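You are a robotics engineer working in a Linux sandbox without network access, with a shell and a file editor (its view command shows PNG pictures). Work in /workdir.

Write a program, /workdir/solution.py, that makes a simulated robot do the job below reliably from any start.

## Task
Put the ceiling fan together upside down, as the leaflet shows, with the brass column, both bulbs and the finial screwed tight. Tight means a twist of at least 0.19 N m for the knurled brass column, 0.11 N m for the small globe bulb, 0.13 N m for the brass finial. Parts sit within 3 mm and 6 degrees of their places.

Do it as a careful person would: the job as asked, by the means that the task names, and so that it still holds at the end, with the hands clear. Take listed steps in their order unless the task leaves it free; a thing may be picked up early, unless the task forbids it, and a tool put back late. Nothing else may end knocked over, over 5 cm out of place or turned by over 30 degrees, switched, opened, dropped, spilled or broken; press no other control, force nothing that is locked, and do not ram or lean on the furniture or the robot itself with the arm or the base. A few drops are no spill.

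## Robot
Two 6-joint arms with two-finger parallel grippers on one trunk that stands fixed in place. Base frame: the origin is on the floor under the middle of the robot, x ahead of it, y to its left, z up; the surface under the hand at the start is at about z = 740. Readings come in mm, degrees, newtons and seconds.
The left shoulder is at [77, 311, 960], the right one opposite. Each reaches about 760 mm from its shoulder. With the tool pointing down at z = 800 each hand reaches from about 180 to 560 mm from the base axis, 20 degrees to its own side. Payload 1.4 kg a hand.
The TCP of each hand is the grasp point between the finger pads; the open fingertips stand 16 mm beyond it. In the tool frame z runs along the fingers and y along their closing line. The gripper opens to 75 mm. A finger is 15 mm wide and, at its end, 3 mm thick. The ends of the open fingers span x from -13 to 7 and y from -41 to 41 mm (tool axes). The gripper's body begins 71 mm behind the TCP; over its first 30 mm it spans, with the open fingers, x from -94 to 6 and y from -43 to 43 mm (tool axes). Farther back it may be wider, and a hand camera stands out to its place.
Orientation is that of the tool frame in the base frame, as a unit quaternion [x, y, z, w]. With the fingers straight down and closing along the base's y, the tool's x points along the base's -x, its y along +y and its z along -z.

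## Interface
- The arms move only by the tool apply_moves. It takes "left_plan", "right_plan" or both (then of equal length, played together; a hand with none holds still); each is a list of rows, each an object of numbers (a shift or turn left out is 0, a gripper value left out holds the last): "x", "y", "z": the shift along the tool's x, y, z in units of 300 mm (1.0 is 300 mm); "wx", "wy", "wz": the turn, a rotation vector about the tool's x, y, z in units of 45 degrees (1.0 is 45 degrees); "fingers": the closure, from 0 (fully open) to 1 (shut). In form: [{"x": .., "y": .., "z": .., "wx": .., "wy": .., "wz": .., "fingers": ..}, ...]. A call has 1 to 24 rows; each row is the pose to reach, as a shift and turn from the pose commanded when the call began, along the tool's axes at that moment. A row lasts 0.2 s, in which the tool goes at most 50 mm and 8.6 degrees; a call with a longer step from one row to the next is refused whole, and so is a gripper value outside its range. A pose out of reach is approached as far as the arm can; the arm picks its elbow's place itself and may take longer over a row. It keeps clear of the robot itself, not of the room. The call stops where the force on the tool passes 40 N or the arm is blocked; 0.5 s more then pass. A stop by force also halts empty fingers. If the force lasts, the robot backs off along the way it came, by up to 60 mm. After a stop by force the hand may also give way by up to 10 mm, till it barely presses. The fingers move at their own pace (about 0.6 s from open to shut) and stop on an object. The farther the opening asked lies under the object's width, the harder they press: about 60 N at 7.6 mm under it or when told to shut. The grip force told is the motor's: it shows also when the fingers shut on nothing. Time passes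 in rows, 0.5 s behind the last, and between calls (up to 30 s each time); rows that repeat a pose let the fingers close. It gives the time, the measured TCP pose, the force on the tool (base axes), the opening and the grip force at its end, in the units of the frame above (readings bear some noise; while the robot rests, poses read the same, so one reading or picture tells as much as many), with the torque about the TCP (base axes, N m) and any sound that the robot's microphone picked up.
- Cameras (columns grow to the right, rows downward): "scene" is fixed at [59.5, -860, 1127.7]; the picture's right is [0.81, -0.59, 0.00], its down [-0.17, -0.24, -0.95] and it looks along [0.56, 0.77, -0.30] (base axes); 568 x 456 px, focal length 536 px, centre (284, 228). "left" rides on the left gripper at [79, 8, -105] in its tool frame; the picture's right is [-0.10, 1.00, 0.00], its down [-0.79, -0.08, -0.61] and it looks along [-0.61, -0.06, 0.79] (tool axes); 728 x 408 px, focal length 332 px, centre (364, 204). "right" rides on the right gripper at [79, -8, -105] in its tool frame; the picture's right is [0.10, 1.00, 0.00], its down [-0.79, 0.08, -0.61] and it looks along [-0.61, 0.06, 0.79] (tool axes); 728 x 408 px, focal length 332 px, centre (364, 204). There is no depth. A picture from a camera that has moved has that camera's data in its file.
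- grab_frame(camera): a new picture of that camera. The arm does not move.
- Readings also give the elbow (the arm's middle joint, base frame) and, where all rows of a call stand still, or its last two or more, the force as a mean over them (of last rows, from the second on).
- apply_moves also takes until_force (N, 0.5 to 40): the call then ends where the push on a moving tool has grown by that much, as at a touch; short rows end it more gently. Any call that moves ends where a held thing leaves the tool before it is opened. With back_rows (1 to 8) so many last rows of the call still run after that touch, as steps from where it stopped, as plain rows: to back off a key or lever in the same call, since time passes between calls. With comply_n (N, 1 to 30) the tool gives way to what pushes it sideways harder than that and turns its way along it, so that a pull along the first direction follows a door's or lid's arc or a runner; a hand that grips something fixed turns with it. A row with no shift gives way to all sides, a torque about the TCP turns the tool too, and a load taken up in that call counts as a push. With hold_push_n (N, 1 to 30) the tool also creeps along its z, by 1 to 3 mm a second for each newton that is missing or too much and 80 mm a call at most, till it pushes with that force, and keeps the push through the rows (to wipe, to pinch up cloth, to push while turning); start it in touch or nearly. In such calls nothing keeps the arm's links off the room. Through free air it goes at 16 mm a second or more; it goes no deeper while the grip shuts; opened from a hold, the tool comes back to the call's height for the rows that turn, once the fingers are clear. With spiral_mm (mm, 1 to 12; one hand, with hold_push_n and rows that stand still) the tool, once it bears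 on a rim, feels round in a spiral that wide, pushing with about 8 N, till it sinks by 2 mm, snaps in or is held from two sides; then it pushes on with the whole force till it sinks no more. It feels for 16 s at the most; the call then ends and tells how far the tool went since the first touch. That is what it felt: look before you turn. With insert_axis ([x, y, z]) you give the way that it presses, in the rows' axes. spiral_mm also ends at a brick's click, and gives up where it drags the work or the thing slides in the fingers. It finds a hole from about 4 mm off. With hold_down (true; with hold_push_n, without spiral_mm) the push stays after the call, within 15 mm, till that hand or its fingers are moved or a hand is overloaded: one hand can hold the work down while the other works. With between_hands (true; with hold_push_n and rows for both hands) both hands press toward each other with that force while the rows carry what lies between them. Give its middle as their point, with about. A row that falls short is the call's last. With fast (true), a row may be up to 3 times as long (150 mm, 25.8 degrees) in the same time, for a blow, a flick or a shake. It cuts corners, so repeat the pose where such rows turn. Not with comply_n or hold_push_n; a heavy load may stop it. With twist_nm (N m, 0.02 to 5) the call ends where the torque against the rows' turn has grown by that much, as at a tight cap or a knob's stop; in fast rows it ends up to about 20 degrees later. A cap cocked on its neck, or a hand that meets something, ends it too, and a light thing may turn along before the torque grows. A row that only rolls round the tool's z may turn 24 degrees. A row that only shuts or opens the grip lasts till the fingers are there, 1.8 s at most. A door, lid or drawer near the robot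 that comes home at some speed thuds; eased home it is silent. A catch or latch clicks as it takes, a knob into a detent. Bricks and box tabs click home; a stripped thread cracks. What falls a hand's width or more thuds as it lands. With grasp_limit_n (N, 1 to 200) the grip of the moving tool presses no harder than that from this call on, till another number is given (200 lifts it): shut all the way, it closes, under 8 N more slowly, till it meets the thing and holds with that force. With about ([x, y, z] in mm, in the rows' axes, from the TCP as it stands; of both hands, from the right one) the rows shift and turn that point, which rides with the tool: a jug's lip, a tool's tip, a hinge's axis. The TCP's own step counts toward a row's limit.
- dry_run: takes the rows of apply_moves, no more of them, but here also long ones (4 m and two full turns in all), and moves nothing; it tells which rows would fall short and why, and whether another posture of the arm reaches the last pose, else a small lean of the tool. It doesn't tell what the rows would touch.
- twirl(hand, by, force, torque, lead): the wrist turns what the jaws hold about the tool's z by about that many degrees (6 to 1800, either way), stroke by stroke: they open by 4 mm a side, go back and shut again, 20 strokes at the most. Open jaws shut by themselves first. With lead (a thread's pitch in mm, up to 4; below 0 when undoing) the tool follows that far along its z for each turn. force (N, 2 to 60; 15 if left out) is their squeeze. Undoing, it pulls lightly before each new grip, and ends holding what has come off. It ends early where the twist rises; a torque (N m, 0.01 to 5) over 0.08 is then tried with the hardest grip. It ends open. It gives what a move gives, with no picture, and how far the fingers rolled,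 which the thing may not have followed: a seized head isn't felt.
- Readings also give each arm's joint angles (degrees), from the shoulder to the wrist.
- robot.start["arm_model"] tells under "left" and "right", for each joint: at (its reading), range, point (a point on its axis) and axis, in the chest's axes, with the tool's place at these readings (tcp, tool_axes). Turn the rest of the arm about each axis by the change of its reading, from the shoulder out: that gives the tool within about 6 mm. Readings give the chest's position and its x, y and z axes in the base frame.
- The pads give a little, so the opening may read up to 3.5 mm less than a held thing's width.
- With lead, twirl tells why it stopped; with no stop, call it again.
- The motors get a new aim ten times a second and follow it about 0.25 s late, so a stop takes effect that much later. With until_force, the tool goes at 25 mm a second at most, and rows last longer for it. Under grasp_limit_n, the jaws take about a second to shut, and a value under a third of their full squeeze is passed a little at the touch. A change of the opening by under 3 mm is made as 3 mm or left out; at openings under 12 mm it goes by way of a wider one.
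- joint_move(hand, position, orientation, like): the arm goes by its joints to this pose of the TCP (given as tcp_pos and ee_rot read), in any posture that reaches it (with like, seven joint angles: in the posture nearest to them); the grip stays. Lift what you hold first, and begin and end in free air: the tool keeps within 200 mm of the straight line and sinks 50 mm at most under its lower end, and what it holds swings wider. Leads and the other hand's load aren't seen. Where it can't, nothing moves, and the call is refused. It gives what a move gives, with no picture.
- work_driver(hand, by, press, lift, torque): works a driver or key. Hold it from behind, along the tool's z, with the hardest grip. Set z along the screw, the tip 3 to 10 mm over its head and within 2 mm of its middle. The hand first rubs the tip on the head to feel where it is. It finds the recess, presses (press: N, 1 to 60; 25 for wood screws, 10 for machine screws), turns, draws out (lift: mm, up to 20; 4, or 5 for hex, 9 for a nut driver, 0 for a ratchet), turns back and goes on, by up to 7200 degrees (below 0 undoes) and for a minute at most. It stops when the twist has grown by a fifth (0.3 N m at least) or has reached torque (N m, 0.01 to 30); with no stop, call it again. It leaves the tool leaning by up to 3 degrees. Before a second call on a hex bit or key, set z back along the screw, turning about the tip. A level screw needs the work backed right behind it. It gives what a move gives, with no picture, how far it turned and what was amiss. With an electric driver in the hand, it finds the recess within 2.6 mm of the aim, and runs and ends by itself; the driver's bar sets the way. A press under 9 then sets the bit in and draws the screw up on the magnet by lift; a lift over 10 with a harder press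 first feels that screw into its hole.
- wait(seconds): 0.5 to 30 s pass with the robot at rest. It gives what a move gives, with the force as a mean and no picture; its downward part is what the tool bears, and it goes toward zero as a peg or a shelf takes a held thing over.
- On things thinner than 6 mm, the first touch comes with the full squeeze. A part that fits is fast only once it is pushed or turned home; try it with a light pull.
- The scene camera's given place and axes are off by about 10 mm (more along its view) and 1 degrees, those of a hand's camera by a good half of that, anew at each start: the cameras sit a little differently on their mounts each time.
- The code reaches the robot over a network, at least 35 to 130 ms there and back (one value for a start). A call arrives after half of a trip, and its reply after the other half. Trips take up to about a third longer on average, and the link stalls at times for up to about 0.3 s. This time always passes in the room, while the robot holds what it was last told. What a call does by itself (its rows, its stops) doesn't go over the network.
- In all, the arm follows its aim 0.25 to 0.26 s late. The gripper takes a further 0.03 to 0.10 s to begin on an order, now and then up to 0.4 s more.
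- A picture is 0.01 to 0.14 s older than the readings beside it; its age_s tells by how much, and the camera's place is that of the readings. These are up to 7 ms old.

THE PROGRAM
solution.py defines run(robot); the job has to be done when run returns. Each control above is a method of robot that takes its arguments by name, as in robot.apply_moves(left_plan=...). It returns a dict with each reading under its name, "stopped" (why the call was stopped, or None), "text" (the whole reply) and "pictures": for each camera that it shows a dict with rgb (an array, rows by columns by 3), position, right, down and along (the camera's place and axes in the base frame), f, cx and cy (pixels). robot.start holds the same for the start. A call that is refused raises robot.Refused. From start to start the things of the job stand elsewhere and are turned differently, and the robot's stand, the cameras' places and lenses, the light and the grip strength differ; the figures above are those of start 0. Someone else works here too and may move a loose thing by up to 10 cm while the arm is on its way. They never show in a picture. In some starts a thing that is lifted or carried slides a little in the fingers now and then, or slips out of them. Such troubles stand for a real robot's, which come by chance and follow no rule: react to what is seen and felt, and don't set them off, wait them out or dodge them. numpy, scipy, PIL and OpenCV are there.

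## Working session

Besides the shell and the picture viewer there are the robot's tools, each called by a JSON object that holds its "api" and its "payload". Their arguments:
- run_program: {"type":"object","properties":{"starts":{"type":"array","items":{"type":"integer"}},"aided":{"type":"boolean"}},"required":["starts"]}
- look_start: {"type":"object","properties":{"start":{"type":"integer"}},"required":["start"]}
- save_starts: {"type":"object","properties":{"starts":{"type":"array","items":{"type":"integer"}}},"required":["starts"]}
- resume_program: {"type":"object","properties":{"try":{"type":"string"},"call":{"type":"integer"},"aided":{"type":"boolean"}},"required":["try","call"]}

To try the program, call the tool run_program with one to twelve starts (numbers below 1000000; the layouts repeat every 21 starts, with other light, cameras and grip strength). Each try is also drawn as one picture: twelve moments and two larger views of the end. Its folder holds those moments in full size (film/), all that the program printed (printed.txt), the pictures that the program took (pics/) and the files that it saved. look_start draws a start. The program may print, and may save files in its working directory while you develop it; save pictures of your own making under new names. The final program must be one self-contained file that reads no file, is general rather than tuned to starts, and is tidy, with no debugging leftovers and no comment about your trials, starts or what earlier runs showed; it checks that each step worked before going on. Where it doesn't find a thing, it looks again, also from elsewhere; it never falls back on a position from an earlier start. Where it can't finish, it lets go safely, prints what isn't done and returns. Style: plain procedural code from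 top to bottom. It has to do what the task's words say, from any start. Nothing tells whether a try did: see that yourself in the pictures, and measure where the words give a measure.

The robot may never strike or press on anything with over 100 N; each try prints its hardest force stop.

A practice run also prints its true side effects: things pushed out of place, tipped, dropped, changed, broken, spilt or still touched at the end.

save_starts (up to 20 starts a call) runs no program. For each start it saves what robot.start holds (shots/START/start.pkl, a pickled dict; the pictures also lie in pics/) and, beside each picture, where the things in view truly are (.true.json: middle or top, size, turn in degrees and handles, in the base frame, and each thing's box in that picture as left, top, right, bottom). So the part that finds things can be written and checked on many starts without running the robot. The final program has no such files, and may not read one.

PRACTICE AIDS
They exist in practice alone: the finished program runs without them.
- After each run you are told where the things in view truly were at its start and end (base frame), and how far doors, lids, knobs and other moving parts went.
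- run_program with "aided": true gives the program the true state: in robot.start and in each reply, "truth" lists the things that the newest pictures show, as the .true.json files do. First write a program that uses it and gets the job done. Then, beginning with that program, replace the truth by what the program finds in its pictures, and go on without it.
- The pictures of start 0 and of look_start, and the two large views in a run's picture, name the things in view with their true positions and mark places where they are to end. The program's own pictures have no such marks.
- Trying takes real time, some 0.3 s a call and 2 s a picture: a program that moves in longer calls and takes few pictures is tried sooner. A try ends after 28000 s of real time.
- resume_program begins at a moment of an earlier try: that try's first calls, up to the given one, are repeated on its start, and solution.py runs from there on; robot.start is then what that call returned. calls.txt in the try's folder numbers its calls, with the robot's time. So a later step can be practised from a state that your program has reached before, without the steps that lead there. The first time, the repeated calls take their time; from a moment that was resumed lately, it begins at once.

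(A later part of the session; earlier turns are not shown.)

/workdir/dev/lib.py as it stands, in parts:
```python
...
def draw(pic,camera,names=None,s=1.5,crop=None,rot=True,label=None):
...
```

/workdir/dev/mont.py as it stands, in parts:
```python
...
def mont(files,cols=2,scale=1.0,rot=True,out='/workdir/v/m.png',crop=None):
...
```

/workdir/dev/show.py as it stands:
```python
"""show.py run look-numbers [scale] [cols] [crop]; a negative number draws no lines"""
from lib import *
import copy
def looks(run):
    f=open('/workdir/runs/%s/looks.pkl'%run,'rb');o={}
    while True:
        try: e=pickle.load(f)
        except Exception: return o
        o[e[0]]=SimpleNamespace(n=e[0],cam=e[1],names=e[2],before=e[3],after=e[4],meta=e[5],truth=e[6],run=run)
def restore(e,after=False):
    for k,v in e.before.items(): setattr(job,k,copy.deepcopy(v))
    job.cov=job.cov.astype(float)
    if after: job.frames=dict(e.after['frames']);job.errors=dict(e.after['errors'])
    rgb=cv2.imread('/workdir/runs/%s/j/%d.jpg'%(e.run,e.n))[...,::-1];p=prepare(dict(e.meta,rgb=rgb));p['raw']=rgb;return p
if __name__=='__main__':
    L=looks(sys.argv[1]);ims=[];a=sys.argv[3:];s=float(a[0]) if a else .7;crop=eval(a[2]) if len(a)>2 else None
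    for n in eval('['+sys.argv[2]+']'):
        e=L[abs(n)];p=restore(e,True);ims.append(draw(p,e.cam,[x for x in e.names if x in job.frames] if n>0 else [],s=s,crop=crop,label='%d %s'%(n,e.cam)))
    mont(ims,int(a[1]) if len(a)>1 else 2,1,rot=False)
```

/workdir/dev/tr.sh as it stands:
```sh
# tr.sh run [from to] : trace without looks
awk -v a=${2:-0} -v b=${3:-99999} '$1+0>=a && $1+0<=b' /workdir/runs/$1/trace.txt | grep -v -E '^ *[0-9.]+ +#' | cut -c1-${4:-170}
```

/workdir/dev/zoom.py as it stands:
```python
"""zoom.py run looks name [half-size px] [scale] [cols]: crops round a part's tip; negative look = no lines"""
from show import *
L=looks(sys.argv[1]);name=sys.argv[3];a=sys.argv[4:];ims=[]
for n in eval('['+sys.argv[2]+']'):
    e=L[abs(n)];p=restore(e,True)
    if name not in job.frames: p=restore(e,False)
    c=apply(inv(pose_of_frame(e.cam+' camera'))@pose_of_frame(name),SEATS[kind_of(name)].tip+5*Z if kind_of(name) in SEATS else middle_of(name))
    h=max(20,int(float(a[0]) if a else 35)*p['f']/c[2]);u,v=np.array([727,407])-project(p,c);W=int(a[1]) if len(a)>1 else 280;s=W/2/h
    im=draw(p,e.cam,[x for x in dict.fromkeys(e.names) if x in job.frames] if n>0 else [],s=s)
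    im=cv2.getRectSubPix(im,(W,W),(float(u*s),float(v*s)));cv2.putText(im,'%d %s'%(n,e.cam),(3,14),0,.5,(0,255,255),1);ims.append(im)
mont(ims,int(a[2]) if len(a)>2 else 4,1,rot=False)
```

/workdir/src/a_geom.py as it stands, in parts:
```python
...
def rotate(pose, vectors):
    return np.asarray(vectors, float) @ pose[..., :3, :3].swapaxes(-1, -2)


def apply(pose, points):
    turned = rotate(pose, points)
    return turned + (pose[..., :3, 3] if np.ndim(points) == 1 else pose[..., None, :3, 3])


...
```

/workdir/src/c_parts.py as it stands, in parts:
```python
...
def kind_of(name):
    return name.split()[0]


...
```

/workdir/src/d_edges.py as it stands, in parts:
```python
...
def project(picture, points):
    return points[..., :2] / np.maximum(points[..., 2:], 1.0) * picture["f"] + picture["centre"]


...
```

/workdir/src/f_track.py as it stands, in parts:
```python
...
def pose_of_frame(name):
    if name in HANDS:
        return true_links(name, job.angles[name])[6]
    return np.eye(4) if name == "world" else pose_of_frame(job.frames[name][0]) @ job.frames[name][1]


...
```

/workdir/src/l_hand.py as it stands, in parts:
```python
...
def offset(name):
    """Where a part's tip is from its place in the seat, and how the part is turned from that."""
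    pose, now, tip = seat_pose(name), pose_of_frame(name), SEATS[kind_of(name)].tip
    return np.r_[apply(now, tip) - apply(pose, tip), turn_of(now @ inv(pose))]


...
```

```bash
cd /workdir; bash dev/tr.sh 016_start56 0 2000 125 | grep -v -E "= settle|CHECKPOINT|best_fitting|miss_of" | head -150
```

```text
   2.0 > survey 
  36.2 = plan_move column right -> [388 -442 749 0 0 -23]
  36.2 > take right column [-7 -1 38 -12 137 5]
  50.3  = close_on F[-0.4 -0.2 0.1] M[0.01 -0.02 -0.01] o23.2 g58 [20.8 0 34 12.3 -137.4 -4.8] motor[565 -50 835] y-90 t0 col
  52.6 > lay_down right column [388 -442 749 0 0 -23]
  68.9 = plan_move bulb 1 None -> 
  68.9 = plan_move bulb 2 right -> [362 -136 755 24 71 -31]
  68.9 > take right bulb 2 [-3 0 42 -139 12 -104]
  84.8  = close_on F[-0.8 0 -0.2] M[0.03 0 -0.01] o30.2 g22 [-38.7 6.1 15.7 139.1 -11.6 104.5] motor[565 -50 835] y-90 t0 bul
  87.3 > lay_down right bulb 2 [362 -136 755 24 71 -31]
 104.8 = plan_move washer right -> [390 -318 750 0 0 -63]
 104.8 > take right washer [-1 -2 19 -83 144 11]
 122.0  = close_on F[0.2 0.2 -0.2] M[0.03 -0.03 -0.02] o32.1 g27 [1.3 0.1 17.5 83.4 -144.1 -10.4] motor[565 -50 835] y-90 t0 
 124.2 > lay_down right washer [390 -318 750 0 0 -63]
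 139.8 > shove [478 0 749 0 0 -39]
 153.2  = close_on F[-1 -0.8 -0.2] M[0.2 0 -0.03] o11.9 g57 [80.3 0.4 93.3 0 -136.4 0.2] motor[565 -50 835] y-90 t0
 170.0 > put_in paddle 2
 170.0  > take right paddle 2 [24 0 14 0 -168 0]
 182.5   = close_on F[-0.2 0.2 0] M[-0.04 0.03 -0.02] o17.6 g57 [20.4 0 18 0.2 168 -0.8] motor[490 5 835] y-128 t0 paddle[507
 196.8  > enter right paddle 2
 199.1   = look_twice [6.3 2.4 32.7 1.1 -2.1 0.3] F[-1.1 -0.5 -1.6] M[0.11 -0.01 0.01] o17.3 g57
 204.9   = look_twice [1 1 26.8 0.3 -0.6 0.2] F[0.2 -0.4 -0.5] M[0.09 0.03 0.01] o17.3 g57
 215.2   = line_up [1.6 0.7 26.9 0.3 -0.7 0.3] F[-0.7 0.1 -1.3] M[0.1 -0.04 0] o17.3 g57
 217.4   = sink [-3.7 -0.5 8.3 -0.5 1.5 0.3] F[-1.1 -0.5 -1] M[0.08 0 0.02] o17.3 g57
 217.4   = look_twice [-3.3 -0.3 8.6 0 1.6 0.3] F[-1.1 -0.5 -1] M[0.08 0 0.02] o17.3 g57
 220.2  = look_twice [-2.4 -0.4 6.2 0.7 0.2 0.4] F[-0.6 -0.8 1.7] M[0.09 0.06 0] o17.3 g57
 222.6  = look_twice [-2.5 -0.2 6.3 1 0.4 0.4] F[-0.9 -0.7 3] M[0.09 0.04 0.07] o17.3 g57
 224.9  = look_twice [-2.5 -0.2 6 1.3 0.7 0.2] F[-1.2 -1.5 5.7] M[0.14 0.09 0] o17.3 g57
 227.2  = look_twice [-2.5 0.2 5.8 1.6 1 -0.2] F[-0.8 -1.5 9.2] M[0.21 0.09 0.01] o17.3 g57
 227.2  FAILED in lower : the paddle 2 won't go down
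 227.2 > clear_hands 
 229.9  > lay_down right paddle 2 [373 -379 773 -1 4 0]
 254.0 > shove [478 0 749 0 0 -39]
 254.0 > put_in paddle 2
 254.0  > take right paddle 2 [24 0 14 0 -168 0]
 264.2   = close_on F[-1.3 0.2 0.1] M[-0.05 -0.05 -0.09] o17.3 g58 [20.3 0.1 20.3 -0.2 168.1 -0.7] motor[490 5 835] y-128 t0 
 279.6  > enter right paddle 2
 282.0   = look_twice [8.2 0.9 34.2 -0.6 -3.1 -0.2] F[0.1 -0.3 -1.8] M[0.1 0.01 -0.03] o17.3 g56
 285.2   = look_twice [1.8 3.1 27.3 3.3 -0.4 0.6] F[-1 -0.8 -1.4] M[0.13 0.03 -0.01] o17.3 g57
 288.4   = line_up [1.8 1.1 26.5 2.8 -0.4 0.5] F[0.1 0.8 -1.3] M[0.08 0.02 0.02] o17.3 g57
 290.6   = sink [-2 -0.8 11.3 2.2 1.3 0.5] F[-2.4 0 -1.4] M[0.09 -0.01 -0.02] o17.3 g57
 290.6   = look_twice [-2.4 0.1 11.5 2.5 1.6 0.6] F[-2.4 0 -1.4] M[0.09 -0.01 -0.02] o17.3 g57
 295.3  = look_twice [1.4 -1.8 5.9 0.6 -0.3 -0.3] F[-1.5 -1.6 0.9] M[0.08 0.04 -0.02] o17.3 g57
 297.7  = look_twice [1.1 -1.8 5.7 0.6 -0.3 -0.3] F[-2.9 -1.2 0.7] M[0.11 0.04 0.01] o17.3 g57
 300.1  = look_twice [1.3 -1.9 5.5 0.6 -0.2 -0.3] F[-0.8 -1.6 4.5] M[0.13 0.04 0.02] o17.3 g57
 302.5  = look_twice [0.7 0.4 -9.3 -0.2 0.3 -0.1] F[1.9 1.3 1.1] M[0.31 0.02 0.03] o17.3 g58
 302.5  = lower [0.7 0.4 -9.3 -0.2 0.3 -0.1] F[1.9 1.3 1.1] M[0.31 0.02 0.03] o17.3 g58
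 306.8  = let_go [0.3 2.3 -0.3 1.9 -1.6 0.4] F[1.5 0.3 0.5] M[0.02 -0.01 0] o29.4 g0 motor[490 5 835] y-128 t0 paddle[507 400
 306.8 = plan_move bulb 1 right -> [433 -409 755 -11 73 14]
 306.8 > take right bulb 1 [-9 8 41 74 54 4]
 331.4  = close_on F[-0.9 -0.3 0] M[0.02 -0.02 0.06] o30.2 g22 [31.3 -32 12.7 -74.1 -53.1 -2.7] motor[490 5 835] y-128 t0 bul
 333.6 > lay_down right bulb 1 [433 -409 755 -11 73 14]
 352.3 > shove [478 0 749 0 0 55]
 368.8  = close_on F[0.4 -0.2 -0.1] M[-0.04 0.16 0.02] o11.9 g57 [82.2 -0.5 93.6 -0.1 -136.1 -0.3] motor[490 5 835] y-128 t0
 404.4  = close_on F[0 0.1 0.1] M[0.04 0.16 -0.03] o11.9 g58 [82.9 0.3 92.9 -0.2 -136 0.3] motor[487 3 835] y-47 t0
 412.8 > put_in paddle 1
 412.8  > take right paddle 1 [24 0 14 0 -172 0]
 419.4   FAILED in take : the paddle 1 lies otherwise than it seemed
 419.4 > clear_hands 
 423.1 > shove [478 0 749 0 0 51]
 423.1 > put_in paddle 1
 423.1  > take right paddle 1 [24 0 14 0 -168 0]
 434.5   = close_on F[-0.2 0.2 0.1] M[-0.01 -0.04 -0.07] o17.3 g57 [20.4 0 18.4 0.3 168.2 -0.7] motor[490 3 835] y-36 t0 padd
 449.7  > enter right paddle 1
 452.0   = look_twice [6.2 2.8 31.4 1.5 -1.6 0.3] F[-0.8 0 -1.6] M[0.09 0.01 0.02] o17.3 g58
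 455.1   = look_twice [1.3 1.9 27.7 0.8 -0.1 0] F[0.6 0.3 -0.7] M[0.09 -0.02 0] o17.3 g58
 458.1   = line_up [1.7 1.1 26.9 0.4 -0.3 0] F[-2.8 -0.2 -2.3] M[0.08 -0.03 -0.02] o17.3 g57
 460.2   = sink [-1.4 1.4 13.1 0.1 1.2 0] F[-1.4 -0.2 -1.4] M[0.11 -0.04 0] o17.3 g57
 460.2   = look_twice [-1 0.9 1.2 2 4.1 0.2] F[-1.4 -0.2 -1.4] M[0.11 -0.04 0] o17.3 g57
 463.5  = look_twice [0.3 0.5 -6.3 0.2 0 -0.2] F[0.1 0.7 -1.2] M[0.09 0 0] o17.3 g57
 463.5  = lower [0.3 0.5 -6.3 0.2 0 -0.2] F[0.1 0.7 -1.2] M[0.09 0 0] o17.3 g57
 467.7  = let_go [-1.2 1.7 2.6 3.1 1 0.3] F[2.4 0.5 0.7] M[-0.01 0.02 0.01] o29.4 g0 motor[490 3 835] y-36 t0 paddle[507 400 
 467.7 > shove [478 0 749 0 0 39]
 482.9  = close_on F[-0.2 -0.3 0.3] M[0.24 -0.09 0.05] o11.9 g57 [82.5 0.2 93.3 -101.6 -101.5 41.1] motor[490 3 835] y-36 t0
 491.6 > put_in paddle 3
 491.6  > take left paddle 3 [24 0 14 0 -168 0]
 497.4   FAILED in take : the paddle 3 lies otherwise than it seemed
 497.4 > clear_hands 
 500.7 > shove [478 0 749 0 0 39]
 500.7 > put_in paddle 3
 500.7  > take left paddle 3 [24 0 14 0 -168 0]
 511.6   = close_on F[0.6 -0.3 0.1] M[0 0.04 0.05] o17.6 g57 [21.5 -0.1 19.4 0.4 168.6 -0.4] motor[490 7 835] y-47 t0 paddle[
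 525.0  > enter left paddle 3
 527.4   = look_twice [8.7 -3.7 32.2 -0.4 -0.8 0.8] F[-0.2 0.5 -1.7] M[-0.08 0 -0.01] o17.3 g57
 530.7   = look_twice [-0.2 -0.7 24 0.2 0.1 -0.1] F[0 -0.6 -1.1] M[-0.07 0.02 0.02] o17.3 g57
 550.5   = line_up [1.1 -1 23.9 0.7 -0.5 -0.3] F[1.5 0.1 -0.7] M[-0.08 -0.01 -0.01] o17.3 g57
 552.5   = sink [-1 -0.1 15.2 1 0.5 -0.3] F[-1.1 0 -0.3] M[-0.11 0 -0.04] o17.3 g57
 554.3   = sink [-0.8 0.2 15.1 1.1 0.5 -0.2] F[1 -0.2 -1.2] M[-0.09 0.01 -0.01] o17.3 g57
 554.3   = look_twice [-0.3 1.3 15.1 1.3 0.6 0] F[1 -0.2 -1.2] M[-0.09 0.01 -0.01] o17.3 g57
 557.4  = look_twice [0.9 3.2 -3.9 0.3 0 0.3] F[0 1.2 -1.1] M[-0.08 -0.01 -0.02] o17.3 g57
 557.4  = lower [0.9 3.2 -3.9 0.3 0 0.3] F[0 1.2 -1.1] M[-0.08 -0.01 -0.02] o17.3 g57
 562.0  = let_go [-1.8 -0.9 -0.8 -3.4 4 -0.1] F[-0.1 1.1 0.1] M[0.02 0 -0.04] o29.4 g0 motor[490 7 835] y-47 t0 paddle[507 40
 562.0 > shove [478 0 749 0 0 75]
 578.1  = close_on F[-0.1 0.4 0] M[-0.06 -0.03 -0.11] o11.9 g57 [81.1 0.3 93.9 -0.1 -136.3 0.2] motor[490 7 835] y-47 t0
 588.4 > put_in paddle 4
 588.4  > take left paddle 4 [24 0 14 0 -168 0]
 606.5   = close_on F[0.2 0.3 1.1] M[0.02 0.01 -0.02] o17.3 g57 [20.2 0 22.8 -0.2 168.8 0.9] motor[490 0 835] y-18 t0 paddle[
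 623.8  > enter left paddle 4
 626.1   = look_twice [7 -6.1 41.3 -2 -0.4 0.4] F[-0.1 -0.2 -1.1] M[0.03 -0.09 -0.04] o17.3 g57
 632.2   = look_twice [0.9 -1.2 24.9 -0.5 -0.3 0.1] F[-0.3 -1.6 -0.7] M[0.01 -0.07 0.01] o17.3 g57
 632.2   = line_up [0.9 -1.2 24.9 -0.5 -0.3 0.1] F[-0.3 -1.6 -0.7] M[0.01 -0.07 0.01] o17.3 g57
 635.1   = sink [-0.5 0.7 16.4 0.4 0.3 0.1] F[-1.7 1.9 -1.6] M[-0.01 -0.09 0.02] o17.3 g57
 636.9   = sink [-0.1 1 16.2 0.5 0.2 0.1] F[-1.2 1 -1.1] M[0.02 -0.06 0] o17.3 g57
 641.7   = rub [-0.2 0.6 10.1 0.7 0.4 0.1] F[0 0 -1] M[0.08 -0.08 -0.01] o17.3 g56
 641.7   = look_twice [0.5 1.2 11 1.1 -0.1 0.4] F[0 0 -1] M[0.08 -0.08 -0.01] o17.3 g56
 644.7  = look_twice [1.1 0.9 -1.6 0.1 -0.1 -0.1] F[-0.6 0.8 -0.7] M[0.07 -0.1 0] o17.3 g57
 644.7  = lower [1.1 0.9 -1.6 0.1 -0.1 -0.1] F[-0.6 0.8 -0.7] M[0.07 -0.1 0] o17.3 g57
 649.4  = let_go [-1 -0.6 -1.1 -0.7 0.7 0] F[0 -0.4 0.4] M[0.01 -0.02 0.02] o29.4 g0 motor[490 0 835] y-18 t0 paddle[335 -79 
 649.4 > shove [478 0 749 0 0 75]
 649.4 > put_in cover
 649.4  > take left cover [-5 5 28 51 124 -23]
 672.6   = close_on F[-0.4 0.1 -0.1] M[0.06 -0.02 -0.02] o53.7 g57 [16.8 -0.1 24.1 -51.5 -123.6 22.7] motor[490 0 835] y-18 t
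 687.0  > enter left cover
 689.3   = look_twice [3.9 -4.9 87 -1.6 -2 0] F[-0.6 0.3 -1.7] M[0.02 -0.02 0.03] o53.5 g57
 692.6   = look_twice [2.3 -1.5 81.3 -0.7 -1.1 0] F[-0.8 0.7 -1.8] M[0.02 0 -0.02] o53.5 g57
 700.6   = line_up [0.4 -0.7 80.4 -0.6 -0.6 0] F[0.1 -0.4 -1.9] M[0.01 -0.01 0.01] o53.5 g57
 702.8   = sink [-0.9 0 64.8 0.4 0.9 0] F[-0.3 0 -2.2] M[-0.03 0.01 0.03] o53.5 g57
 702.8   = look_twice [-1 -0.3 64.6 0.5 0.9 0] F[-0.3 0 -2.2] M[-0.03 0.01 0.03] o53.5 g57
 708.3 TIME UP
 708.3 END ['paddle 2', 'paddle 1', 'paddle 3', 'paddle 4'] cpu 80 real 3308
```

```bash
cd /workdir; awk '$1+0>=481 && $1+0<=502' runs/016_start53/trace.txt | cut -c1-200; awk '$1+0>=288 && $1+0<=307' runs/016_start56/trace.txt | cut -c1-200; cd dev; python - <<'E'
from show import *
L=looks('016_start56')
n=max(L)
for k in range(n-25,n+1,6):
  for t in L[k].truth:
    if t['name'] in('fan paddle','ceiling fan motor'): print(k,t['name'],t['centre'],t['size'],t['yaw'],t['tilt'])
E
```

```text
 481.8   = settle [0.08 0.24 -0.39 0.29 -0.09 -0.08][2.5 0.2 25.6 -0.1 -0.7 0.2]
 481.8   #120 L P3 63/0.62; motor 164/0.46[-0.6 1.2 1.2]; board 72/0.71; P2 105/0.57
 481.8   #121 R motor 360/0.58; board 76/0.52; P2 15/0.60; P1 132/0.57; P3 214/0.20
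 481.8   = look_twice [1.7 -1.2 25.8 -0.3 -0.6 0] F[0.9 0.2 -0.8] M[-0.06 0.01 0.01] o17.1 g60
 481.8   = line_up [1.7 -1.2 25.8 -0.3 -0.6 0] F[0.9 0.2 -0.8] M[-0.06 0.01 0.01] o17.1 g60
 484.5   = sink [-2 -0.2 12.5 0.3 0.9 -0.1] F[-1.1 -0.3 -0.7] M[-0.06 0.02 0.02] o17.1 g60
 484.5   #122 L P3 59/0.60; motor 153/0.53; board 62/0.72; P2 86/0.51
 484.5   #123 R motor 346/0.58; board 77/0.51; P2 15/0.55; P1 132/0.58; P3 210/0.22
 484.5   = look_twice [-1.9 -0.5 12.9 0.2 1.1 0] F[-1.1 -0.3 -0.7] M[-0.06 0.02 0.02] o17.1 g60
 489.1  #124 L P3 61/0.61[-0.2 0.5 -1.9]; motor 143/0.58[0.7 -0.7 0]; board 53/0.74; P2 83/0.54
 489.1  #125 R motor 354/0.58; board 76/0.51; P2 15/0.56; P1 132/0.59; P3 206/0.25
 489.1  = look_twice [-0.9 -2 7 -2.9 1.1 0.2] F[-1.8 0.5 1.8] M[-0.18 0.04 -0.08] o17.1 g60
 492.0  #126 L P3 59/0.65; motor 144/0.54; board 53/0.73; P2 79/0.53
 492.0  #127 R motor 354/0.58; board 75/0.52; P2 15/0.54; P1 132/0.56; P3 206/0.17
 492.0  = look_twice [-0.5 -1 6.3 -2.3 1.1 0.5] F[-0.3 1.1 4.5] M[-0.29 0.06 -0.04] o17.1 g60
 496.3  #128 L P3 87/0.49[-0.5 -3.5 -5.4]; motor 135/0.51; board 58/0.72; P2 64/0.50
 496.3  #129 R motor 362/0.57; board 64/0.50; P2 14/0.59; P1 132/0.56; P3 216/0.23
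 496.3  = look_twice [-2.2 -6.6 19.5 -14.3 0.3 -0.9] F[-0.7 1.6 4] M[-0.24 0.07 0.03] o17.5 g60
 501.3  #130 L P3 92/0.58[0.5 -8 8.2]; motor 100/0.56[0.7 -0.9 0.2]; board 100/0.60; P2 9/0.62[0.1 -0.4 0.8]
 501.3  #131 R motor 353/0.58; board 66/0.53; P2 15/0.60; P1 132/0.55; P3 219/0.48[-2.5 3.5 0.5]
 501.3  = look_twice [-1.4 -3.6 18.4 -21 6.1 0.3] F[2.6 -0.3 9.2] M[-0.08 0.06 -0.02] o17.1 g60
 501.3  FAILED in lower : the paddle 3 won't go down
 501.3 > clear_hands 
 288.4   = settle [-0.01 0.02 -0.07 0.01 -0.18 0][1.8 1.1 26.5 2.8 -0.4 0.5]
 288.4   = line_up [1.8 1.1 26.5 2.8 -0.4 0.5] F[0.1 0.8 -1.3] M[0.08 0.02 0.02] o17.3 g57
 290.6   = sink [-2 -0.8 11.3 2.2 1.3 0.5] F[-2.4 0 -1.4] M[0.09 -0.01 -0.02] o17.3 g57
 290.6   #75 R P2 68/0.68; motor 186/0.60[0.1 0.6 0.7]; board 36/0.88
 290.6   #76 L motor 310/0.52; board 150/0.57; P2 253/0.15
 290.6   = look_twice [-2.4 0.1 11.5 2.5 1.6 0.6] F[-2.4 0 -1.4] M[0.09 -0.01 -0.02] o17.3 g57
 295.3  #77 R P2 69/0.71; motor 161/0.66[-0.7 -1.2 -0.9]; board 40/0.86
 295.3  #78 L motor 315/0.50; board 150/0.57; P2 228/0.22
 295.3  = look_twice [1.4 -1.8 5.9 0.6 -0.3 -0.3] F[-1.5 -1.6 0.9] M[0.08 0.04 -0.02] o17.3 g57
 297.7  #79 R P2 77/0.67; motor 160/0.64; board 39/0.85
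 297.7  #80 L motor 314/0.50; board 149/0.55; P2 227/0.23
 297.7  = look_twice [1.1 -1.8 5.7 0.6 -0.3 -0.3] F[-2.9 -1.2 0.7] M[0.11 0.04 0.01] o17.3 g57
 300.1  #81 R P2 80/0.64; motor 160/0.66; board 40/0.85
 300.1  #82 L motor 314/0.51; board 149/0.56; P2 227/0.23
 300.1  = look_twice [1.3 -1.9 5.5 0.6 -0.2 -0.3] F[-0.8 -1.6 4.5] M[0.13 0.04 0.02] o17.3 g57
 302.5  #83 R P2 71/0.61; motor 135/0.66[-1.2 0.4 1.7]; board 36/0.86
 302.5  #84 L motor 308/0.51; board 150/0.56; P2 202/0.10
 302.5  = look_twice [0.7 0.4 -9.3 -0.2 0.3 -0.1] F[1.9 1.3 1.1] M[0.31 0.02 0.03] o17.3 g58
 302.5  = lower [0.7 0.4 -9.3 -0.2 0.3 -0.1] F[1.9 1.3 1.1] M[0.31 0.02 0.03] o17.3 g58
 304.1  #85 R motor 108/0.64[0.7 -0.3 -0.8]; board 34/0.86; P2 93/0.71[0.9 -3 1.6]
 306.8  #86 R motor 96/0.72[0.6 0.5 0.2]; board 45/0.86; P2 123/0.73
 306.8  = let_go [0.3 2.3 -0.3 1.9 -1.6 0.4] F[1.5 0.3 0.5] M[0.02 -0.01 0] o29.4 g0 motor[490 5 835] y-128 t0 paddle[507 400 764] y0 t3 paddle[507 275 764] y0 t3 paddle[512 -167 828] y-83 t2 paddle[5
 306.8 = plan_move bulb 1 right -> [433 -409 755 -11 73 14]
 306.8 > take right bulb 1 [-9 8 41 74 54 4]
159 ceiling fan motor [490.0, 0.0, 835.0] [172.0, 172.0, 172.0] -18.0 0
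159 fan paddle [504.0, 399.0, 812.0] [267.0, 89.0, 36.0] 0.0 3
159 fan paddle [410.0, 154.0, 831.0] [267.0, 89.0, 36.0] 117.0 3
159 fan paddle [644.0, 79.0, 828.0] [267.0, 89.0, 36.0] 27.0 2
159 fan paddle [569.0, -155.0, 828.0] [267.0, 89.0, 36.0] -63.0 2
165 ceiling fan motor [490.0, 0.0, 835.0] [172.0, 172.0, 172.0] -18.0 0
165 fan paddle [335.0, -81.0, 856.0] [267.0, 89.0, 36.0] -153.0 1
165 fan paddle [410.0, 154.0, 831.0] [267.0, 89.0, 36.0] 117.0 3
165 fan paddle [644.0, 79.0, 828.0] [267.0, 89.0, 36.0] 27.0 2
165 fan paddle [569.0, -155.0, 828.0] [267.0, 89.0, 36.0] -63.0 2
171 ceiling fan motor [490.0, 0.0, 835.0] [172.0, 172.0, 172.0] -18.0 0
171 fan paddle [335.0, -79.0, 828.0] [267.0, 89.0, 36.0] -153.0 2
171 fan paddle [410.0, 154.0, 831.0] [267.0, 89.0, 36.0] 117.0 3
171 fan paddle [644.0, 79.0, 828.0] [267.0, 89.0, 36.0] 27.0 2
171 fan paddle [569.0, -155.0, 828.0] [267.0, 89.0, 36.0] -63.0 2
177 ceiling fan motor [490.0, 0.0, 835.0] [172.0, 172.0, 172.0] -18.0 0
177 fan paddle [335.0, -79.0, 828.0] [267.0, 89.0, 36.0] -153.0 2
177 fan paddle [410.0, 154.0, 831.0] [267.0, 89.0, 36.0] 117.0 3
177 fan paddle [644.0, 79.0, 828.0] [267.0, 89.0, 36.0] 27.0 2
177 fan paddle [569.0, -155.0, 828.0] [267.0, 89.0, 36.0] -63.0 2
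183 ceiling fan motor [490.0, 0.0, 835.0] [172.0, 172.0, 172.0] -18.0 0
183 fan paddle [335.0, -79.0, 828.0] [267.0, 89.0, 36.0] -153.0 2
183 fan paddle [410.0, 154.0, 831.0] [267.0, 89.0, 36.0] 117.0 3
183 fan paddle [644.0, 79.0, 828.0] [267.0, 89.0, 36.0] 27.0 2
183 fan paddle [569.0, -155.0, 828.0] [267.0, 89.0, 36.0] -63.0 2
```

```bash
cd /workdir/dev; python show.py 016_start53 "122,123,126,127,128,129" 0.9 2
```

```text
(no output)
```

View /workdir/v/m.png

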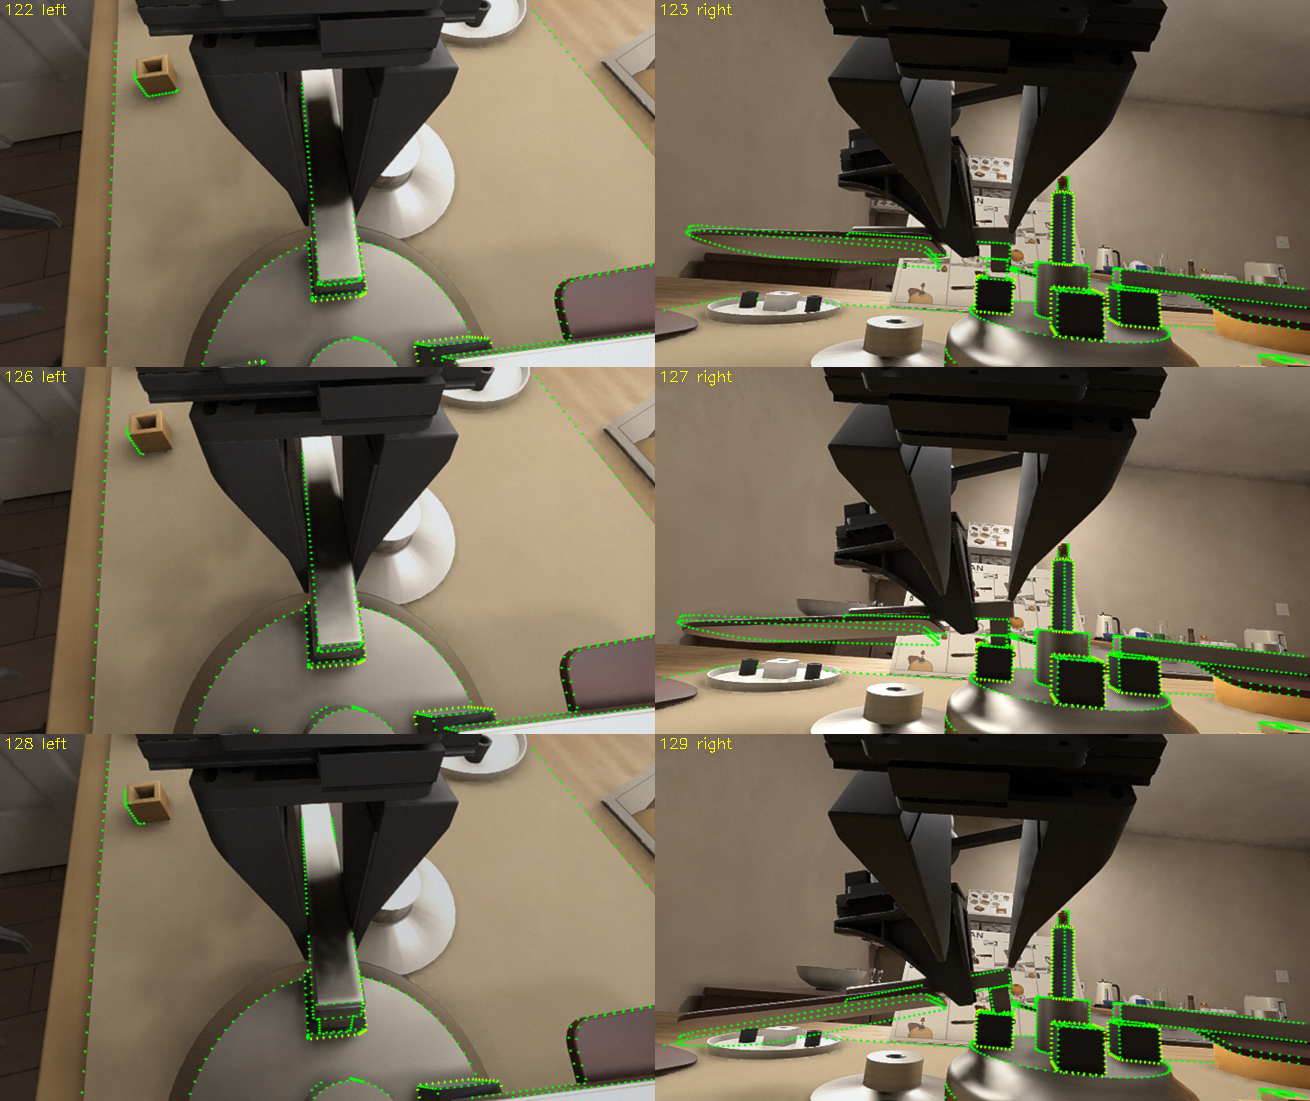

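```bash
cd /workdir/dev; cat > hold.py <<'E'
"""hold.py run name n0 n1: the in-hand pose over looks"""
from show import *
L=looks(sys.argv[1]);name=sys.argv[2]
for n in range(int(sys.argv[3]),int(sys.argv[4])+1):
    e=L[n];b=e.before['frames'].get(name);a=e.after['frames'].get(name)
    if a and a[0] in HANDS:
        s=e.before['slots'][name];g=GRIPS[kind_of(name)]
        print(n,e.cam[0],apply(b[1],g.point).round(1),'->',apply(a[1],g.point).round(1),'ax',rotate(a[1],Z).round(3),'sd',np.sqrt(np.diag(e.before['cov'])[s]).round(1))
E
python hold.py 016_start53 "paddle 3" 110 131; python hold.py 016_start56 "paddle 2" 40 85; python zoom.py 016_start53 "-122,122,-123,123" "paddle 3" 45 330 4
```

```text
115 l [-2.4 -0.   6.8] -> [-2.  -1.2  6.3] ax [ 0.21 -0.03 -0.98] sd [1.5 0.7 1.5 2.  3.  2. ]
116 l [-2.  -1.2  6.3] -> [-2.1 -1.6  6.5] ax [ 0.21 -0.04 -0.98] sd [0.6 0.4 1.  1.5 0.5 0.5]
117 r [-2.1 -1.6  6.5] -> [-2.1 -1.6  6.5] ax [ 0.21 -0.04 -0.98] sd [0.5 0.3 0.9 1.3 0.4 0.4]
118 l [-2.1 -1.6  6.5] -> [-2.2 -1.7  6.7] ax [ 0.21 -0.04 -0.98] sd [0.5 0.3 0.9 1.3 0.4 0.4]
119 r [-2.2 -1.7  6.7] -> [-2.2 -1.7  6.7] ax [ 0.21 -0.04 -0.98] sd [0.5 0.3 0.8 1.1 0.3 0.4]
120 l [-2.2 -1.7  6.7] -> [-2.2 -1.8  6.8] ax [ 0.21 -0.04 -0.98] sd [0.5 0.3 0.8 1.1 0.3 0.4]
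121 r [-2.2 -1.8  6.8] -> [-2.2 -1.8  6.8] ax [ 0.21 -0.04 -0.98] sd [0.4 0.3 0.7 1.1 0.3 0.4]
122 l [-2.2 -1.8  6.8] -> [-2.2 -1.8  6.7] ax [ 0.21 -0.04 -0.98] sd [0.4 0.3 0.7 1.1 0.3 0.4]
123 r [-2.2 -1.8  6.7] -> [-2.2 -1.8  6.7] ax [ 0.21 -0.04 -0.98] sd [0.4 0.3 0.7 1.  0.3 0.4]
124 l [-2.2 -1.8  6.7] -> [-2.4 -1.9  7.9] ax [ 0.18 -0.05 -0.98] sd [0.4 0.3 0.7 1.  0.3 0.4]
125 r [-2.4 -1.9  7.9] -> [-2.4 -1.9  7.9] ax [ 0.18 -0.05 -0.98] sd [0.8 0.4 1.8 1.6 1.  0.4]
126 l [-2.4 -1.9  7.9] -> [-2.7 -1.9  7.1] ax [ 0.17 -0.05 -0.98] sd [0.8 0.4 1.8 1.6 1.  0.4]
127 r [-2.7 -1.9  7.1] -> [-2.7 -1.9  7.1] ax [ 0.17 -0.05 -0.98] sd [0.6 0.4 1.4 1.5 0.7 0.4]
128 l [-2.7 -1.9  7.1] -> [ 1.4 -0.6 -2.6] ax [-0.06 -0.01 -1.  ] sd [0.6 0.4 1.4 1.5 0.7 0.4]
129 r [ 1.4 -0.6 -2.6] -> [ 1.4 -0.6 -2.6] ax [-0.06 -0.01 -1.  ] sd [0.7 0.2 1.1 0.6 0.5 0.4]
130 l [ 1.4 -0.6 -2.6] -> [-4.5 -1.3 -4.5] ax [-0.41 -0.07 -0.91] sd [0.7 0.2 1.1 0.6 0.5 0.4]
131 r [-4.5 -1.3 -4.5] -> [-2.4 -1.  -7.7] ax [-0.41 -0.05 -0.91] sd [0.8 0.2 0.8 0.4 0.3 0.4]
43 r [-3.4  0.   4.8] -> [-3.   0.4  3.6] ax [ 0.2  -0.02 -0.98] sd [1.5 0.7 1.5 2.  3.  2. ]
44 r [-3.   0.4  3.6] -> [-6.6  1.6 16.6] ax [ 0.23 -0.01 -0.97] sd [0.6 0.4 1.  1.4 0.5 0.4]
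45 l [-6.6  1.6 16.6] -> [-6.6  1.6 16.6] ax [ 0.23 -0.01 -0.97] sd [0.8 0.4 1.4 1.4 0.6 0.5]
46 r [-6.6  1.6 16.6] -> [-6.   1.5 14.9] ax [ 0.23 -0.01 -0.97] sd [0.8 0.4 1.4 1.4 0.6 0.5]
47 l [-6.   1.5 14.9] -> [-6.   1.5 14.9] ax [ 0.23 -0.01 -0.97] sd [0.8 0.4 1.5 1.6 0.6 0.5]
48 r [-6.   1.5 14.9] -> [-6.2  1.5 15.4] ax [ 0.23 -0.01 -0.97] sd [0.8 0.4 1.5 1.6 0.6 0.5]
49 l [-6.2  1.5 15.4] -> [-6.2  1.5 15.4] ax [ 0.23 -0.01 -0.97] sd [0.6 0.4 1.1 1.5 0.4 0.4]
50 r [-6.2  1.5 15.4] -> [-6.2  1.5 15.5] ax [ 0.22 -0.   -0.98] sd [0.6 0.4 1.1 1.5 0.4 0.4]
51 l [-6.2  1.5 15.5] -> [-6.2  1.5 15.5] ax [ 0.22 -0.   -0.98] sd [0.5 0.4 0.9 1.4 0.4 0.4]
52 r [-6.2  1.5 15.5] -> [-6.1  1.6 15.5] ax [ 0.21 -0.   -0.98] sd [0.5 0.4 0.9 1.4 0.4 0.4]
53 l [-6.1  1.6 15.5] -> [-6.1  1.6 15.5] ax [ 0.21 -0.   -0.98] sd [0.5 0.3 0.8 1.3 0.4 0.4]
54 r [-6.1  1.6 15.5] -> [-6.   1.6 15.4] ax [ 0.2   0.   -0.98] sd [0.5 0.3 0.8 1.3 0.4 0.4]
55 l [-6.   1.6 15.4] -> [-6.   1.6 15.4] ax [ 0.2   0.   -0.98] sd [0.4 0.3 0.7 1.2 0.4 0.4]
56 r [-6.   1.6 15.4] -> [-6.   1.5 15.4] ax [ 0.2   0.01 -0.98] sd [0.4 0.3 0.7 1.2 0.4 0.4]
57 l [-6.   1.5 15.4] -> [-6.   1.5 15.4] ax [ 0.2   0.01 -0.98] sd [0.4 0.3 0.7 1.2 0.4 0.4]
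58 r [-6.   1.5 15.4] -> [-5.9  1.5 15.3] ax [ 0.19  0.01 -0.98] sd [0.4 0.3 0.7 1.2 0.4 0.4]
59 l [-5.9  1.5 15.3] -> [-5.9  1.5 15.3] ax [ 0.19  0.01 -0.98] sd [0.4 0.3 0.6 1.1 0.4 0.3]
60 r [-5.9  1.5 15.3] -> [-5.9  1.3 15.6] ax [ 0.19  0.   -0.98] sd [0.4 0.3 0.6 1.1 0.4 0.3]
68 r [-3.5  0.   7.1] -> [-1.2  0.5  5.5] ax [ 0.2  -0.01 -0.98] sd [1.5 0.7 1.5 2.  3.  2. ]
69 r [-1.2  0.5  5.5] -> [-6.4  1.7 19.1] ax [ 0.19  0.01 -0.98] sd [0.8 0.3 1.4 0.7 0.5 0.4]
70 l [-6.4  1.7 19.1] -> [-6.4  1.7 19.1] ax [ 0.19  0.01 -0.98] sd [0.9 0.5 3.3 1.8 2.8 0.5]
71 r [-6.4  1.7 19.1] -> [-5.9  1.4 16.7] ax [ 0.22  0.   -0.97] sd [0.9 0.5 3.3 1.8 2.8 0.5]
72 l [-5.9  1.4 16.7] -> [-5.9  1.4 16.7] ax [ 0.22  0.   -0.97] sd [0.9 0.5 3.9 1.8 3.  0.5]
73 r [-5.9  1.4 16.7] -> [-5.9  1.6 18.1] ax [ 0.17  0.   -0.98] sd [0.9 0.5 3.9 1.8 3.  0.5]
74 l [-5.9  1.6 18.1] -> [-5.9  1.6 18.1] ax [ 0.17  0.   -0.98] sd [0.6 0.3 1.2 1.  0.5 0.4]
75 r [-5.9  1.6 18.1] -> [-6.   1.6 18.3] ax [ 0.17  0.01 -0.99] sd [0.6 0.3 1.2 1.  0.5 0.4]
76 l [-6.   1.6 18.3] -> [-6.   1.6 18.3] ax [ 0.17  0.01 -0.99] sd [0.5 0.3 1.  0.9 0.5 0.3]
77 r [-6.   1.6 18.3] -> [-6.   1.7 18.6] ax [ 0.16  0.01 -0.99] sd [0.5 0.3 1.  0.9 0.5 0.3]
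78 l [-6.   1.7 18.6] -> [-6.   1.7 18.6] ax [ 0.16  0.01 -0.99] sd [0.5 0.3 0.8 0.9 0.5 0.3]
79 r [-6.   1.7 18.6] -> [-6.1  1.7 18.6] ax [ 0.16  0.01 -0.99] sd [0.5 0.3 0.8 0.9 0.5 0.3]
80 l [-6.1  1.7 18.6] -> [-6.1  1.7 18.6] ax [ 0.16  0.01 -0.99] sd [0.4 0.3 0.7 0.8 0.4 0.3]
81 r [-6.1  1.7 18.6] -> [-6.1  1.7 18.7] ax [ 0.16  0.01 -0.99] sd [0.4 0.3 0.7 0.8 0.4 0.3]
82 l [-6.1  1.7 18.7] -> [-6.1  1.7 18.7] ax [ 0.16  0.01 -0.99] sd [0.4 0.3 0.7 0.8 0.4 0.3]
83 r [-6.1  1.7 18.7] -> [-6.   1.7 18.5] ax [ 0.16  0.01 -0.99] sd [0.4 0.3 0.7 0.8 0.4 0.3]
84 l [-6.   1.7 18.5] -> [-6.   1.7 18.5] ax [ 0.16  0.01 -0.99] sd [0.4 0.3 0.6 0.8 0.4 0.3]
```

View /workdir/v/m.png

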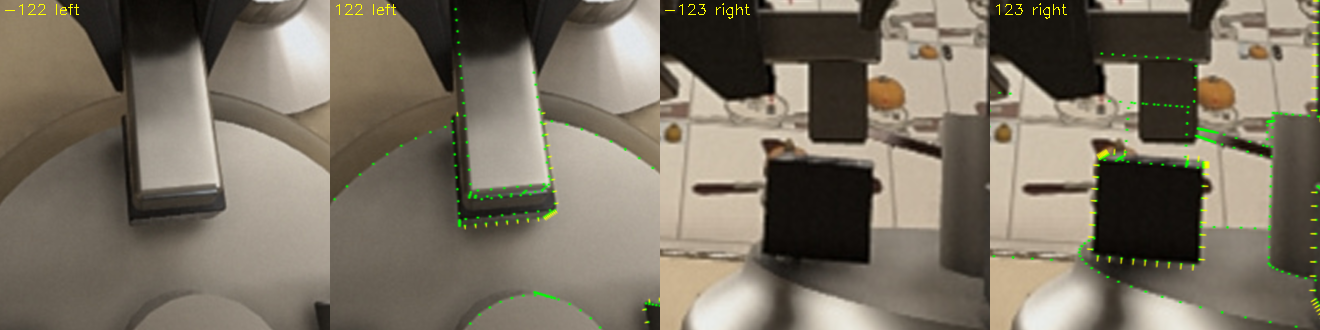

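```bash
cd /workdir/dev; grep -E "#[0-9]+ [LR].*P2" ../runs/016_start56/trace.txt | awk '$1>430 && $1<712' | cut -c1-150 | awk 'NR%3==0'; python - <<'E'
from show import *
L=looks('016_start56');ims=[]
for n,name in [(max(L),'paddle 1'),(max(L),'paddle 2'),(max(L),'paddle 3'),(max(L),'paddle 4')]:
    e=L[n];p=restore(e,True)
    c=apply(inv(pose_of_frame(e.cam+' camera'))@pose_of_frame(name),0*Z)
    h=max(20,int(35*p['f']/c[2]));u,v=np.array([727,407])-project(p,c);W=320;s=W/2/h
    for names in ([],[name,'motor']):
        im=draw(p,e.cam,names,s=s)
        im=cv2.getRectSubPix(im,(W,W),(float(u*s),float(v*s)));cv2.putText(im,'%d %s'%(n,name),(3,14),0,.5,(0,255,255),1);ims.append(im)
    print(name,offset(name))
mont(ims,4,1,rot=False)
E
```

```text
 455.1   #117 R P1 50/0.71[0.3 0.3 -2.6]; motor 184/0.63; board 41/0.87; P2 107/0.47
 465.0  #123 R motor 154/0.68; board 38/0.88; P2 76/0.49; P1 88/0.72[-0.5 0.5 -0.5]
 479.3  #126 L motor 384/0.51[-1.1 0.5 0.2]; board 120/0.45; P2 188/0.56; P1 197/0.52; motor 387/0.51
 491.6  #129 L motor 253/0.56[0.7 0.4 -0.1]; board 140/0.50; shade 49/0.67; column 49/0.64; P1 209/0.54; P2 214/0.62; washer 42/0.75; finial 28/0.54; 
 519.2  #137 L P3 79/0.61; motor 173/0.53[-0.7 0.9 1]; board 75/0.55; P2 92/0.69
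 527.4   #140 R motor 343/0.61; board 84/0.48; P2 26/0.39; P1 154/0.63; P3 211/0.22
 554.3   #143 L P3 87/0.54; motor 131/0.52[0.5 -0.8 -0.8]; board 75/0.53; P2 86/0.52
 557.4  #146 R motor 353/0.57; board 80/0.48; P2 20/0.47; P1 154/0.57; P3 178/0.20
 572.0  #149 R motor 264/0.60[2.3 0.1 -1]; board 125/0.55[0.8 -0.6 -0.5]; pan 114/0.63[1.7 0.7 0.1]; cover 36/0.68; P2 233/0.68; P3 189/0.19; P4 157/0
 584.5  #152 R motor 331/0.53; board 92/0.53[0.9 -0.3 0.2]; P2 223/0.62; P1 56/0.64; P3 152/0.26
 626.1   #163 R motor 298/0.56; board 62/0.58; P2 36/0.69; P1 162/0.60; P3 108/0.34; P4 192/0.64
 644.7  #169 R motor 257/0.58; board 62/0.58; P2 36/0.74; P1 160/0.62; P3 27/0.45; P4 170/0.58[-0.3 1.4 0.1]
 668.8   #174 L motor 56/0.59; board 15/0.36; P2 72/0.84; cover 137/0.67[-0.8 0.5 0.7]
 682.4  #177 L cover 125/0.58; motor 24/0.43[0.7 0.4 0.3]; board 91/0.51; P2 28/0.86; P1 72/0.49
 689.3   #180 R motor 79/0.49; board 65/0.53; P2 97/0.72; P3 140/0.30; cover 57/0.54
 702.8   #183 L cover 129/0.59; motor 62/0.60; board 96/0.43; P2 166/0.79; P1 46/0.38
paddle 1 [-1.61  1.56 -0.07  1.57  1.38  0.14]
paddle 2 [-1.89 -1.35 -0.09 -1.42  1.43  0.09]
paddle 3 [-0.66 -4.05  3.28 -5.66  3.06  0.07]
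paddle 4 [-0.94 -0.61 -1.17 -0.74  0.69  0.03]
```

View /workdir/v/m.png

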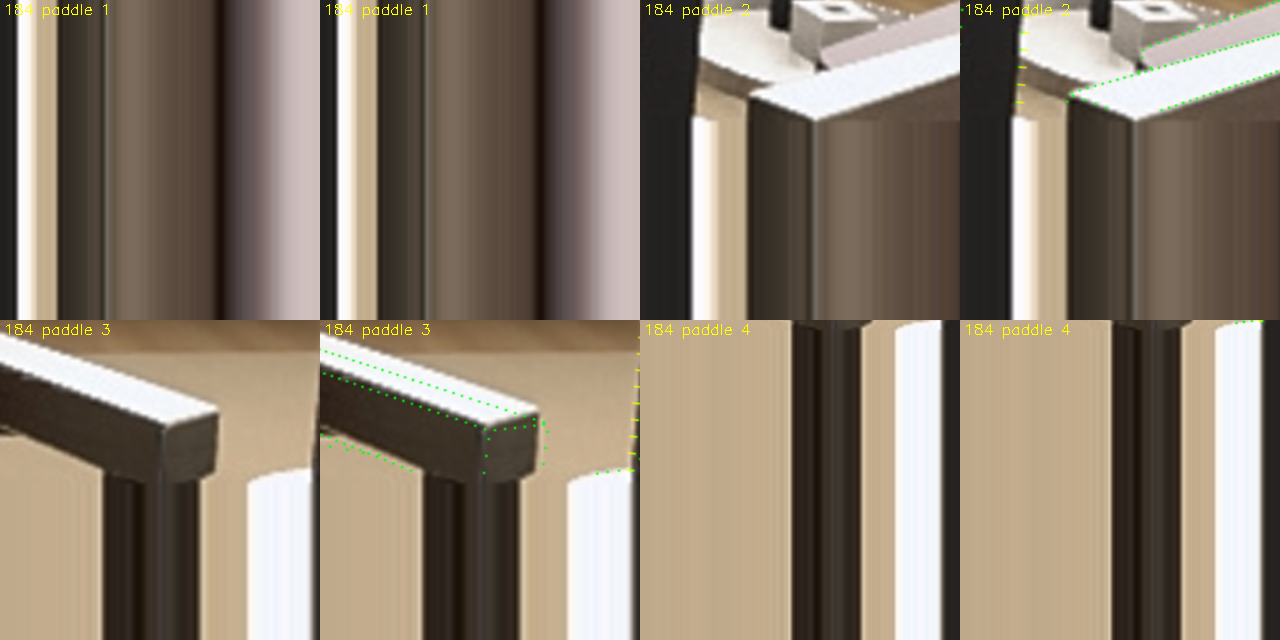

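```bash
cd /workdir/dev; python - <<'E'
from show import *
L=looks('016_start56');ims=[]
for n,name in [(163,'paddle 1'),(163,'paddle 3'),(146,'paddle 1'),(169,'paddle 4')]:
    e=L[n];p=restore(e,True)
    c=apply(inv(pose_of_frame(e.cam+' camera'))@pose_of_frame(name),0*Z)
    h=max(20,int(35*p['f']/c[2]));u,v=np.array([727,407])-project(p,c);W=300;s=W/2/h
    for names in ([],[name,'motor']):
        im=draw(p,e.cam,names,s=s)
        im=cv2.getRectSubPix(im,(W,W),(float(u*s),float(v*s)));im=(255*(im/255)**.6).astype(np.uint8);cv2.putText(im,'%d %s'%(n,name),(3,14),0,.5,(0,255,255),1);ims.append(im)
    print(name,offset(name))
mont(ims,4,1,rot=False)
E
```

```text
paddle 1 [-1.53  1.53  0.01  1.62  1.39  0.11]
paddle 3 [-1.2  -2.69  1.21 -5.11  2.96  0.03]
paddle 1 [-0.45  1.97  0.09  2.11  0.21  0.08]
paddle 4 [ 1.14  0.9  -1.64  0.14 -0.12 -0.14]
```

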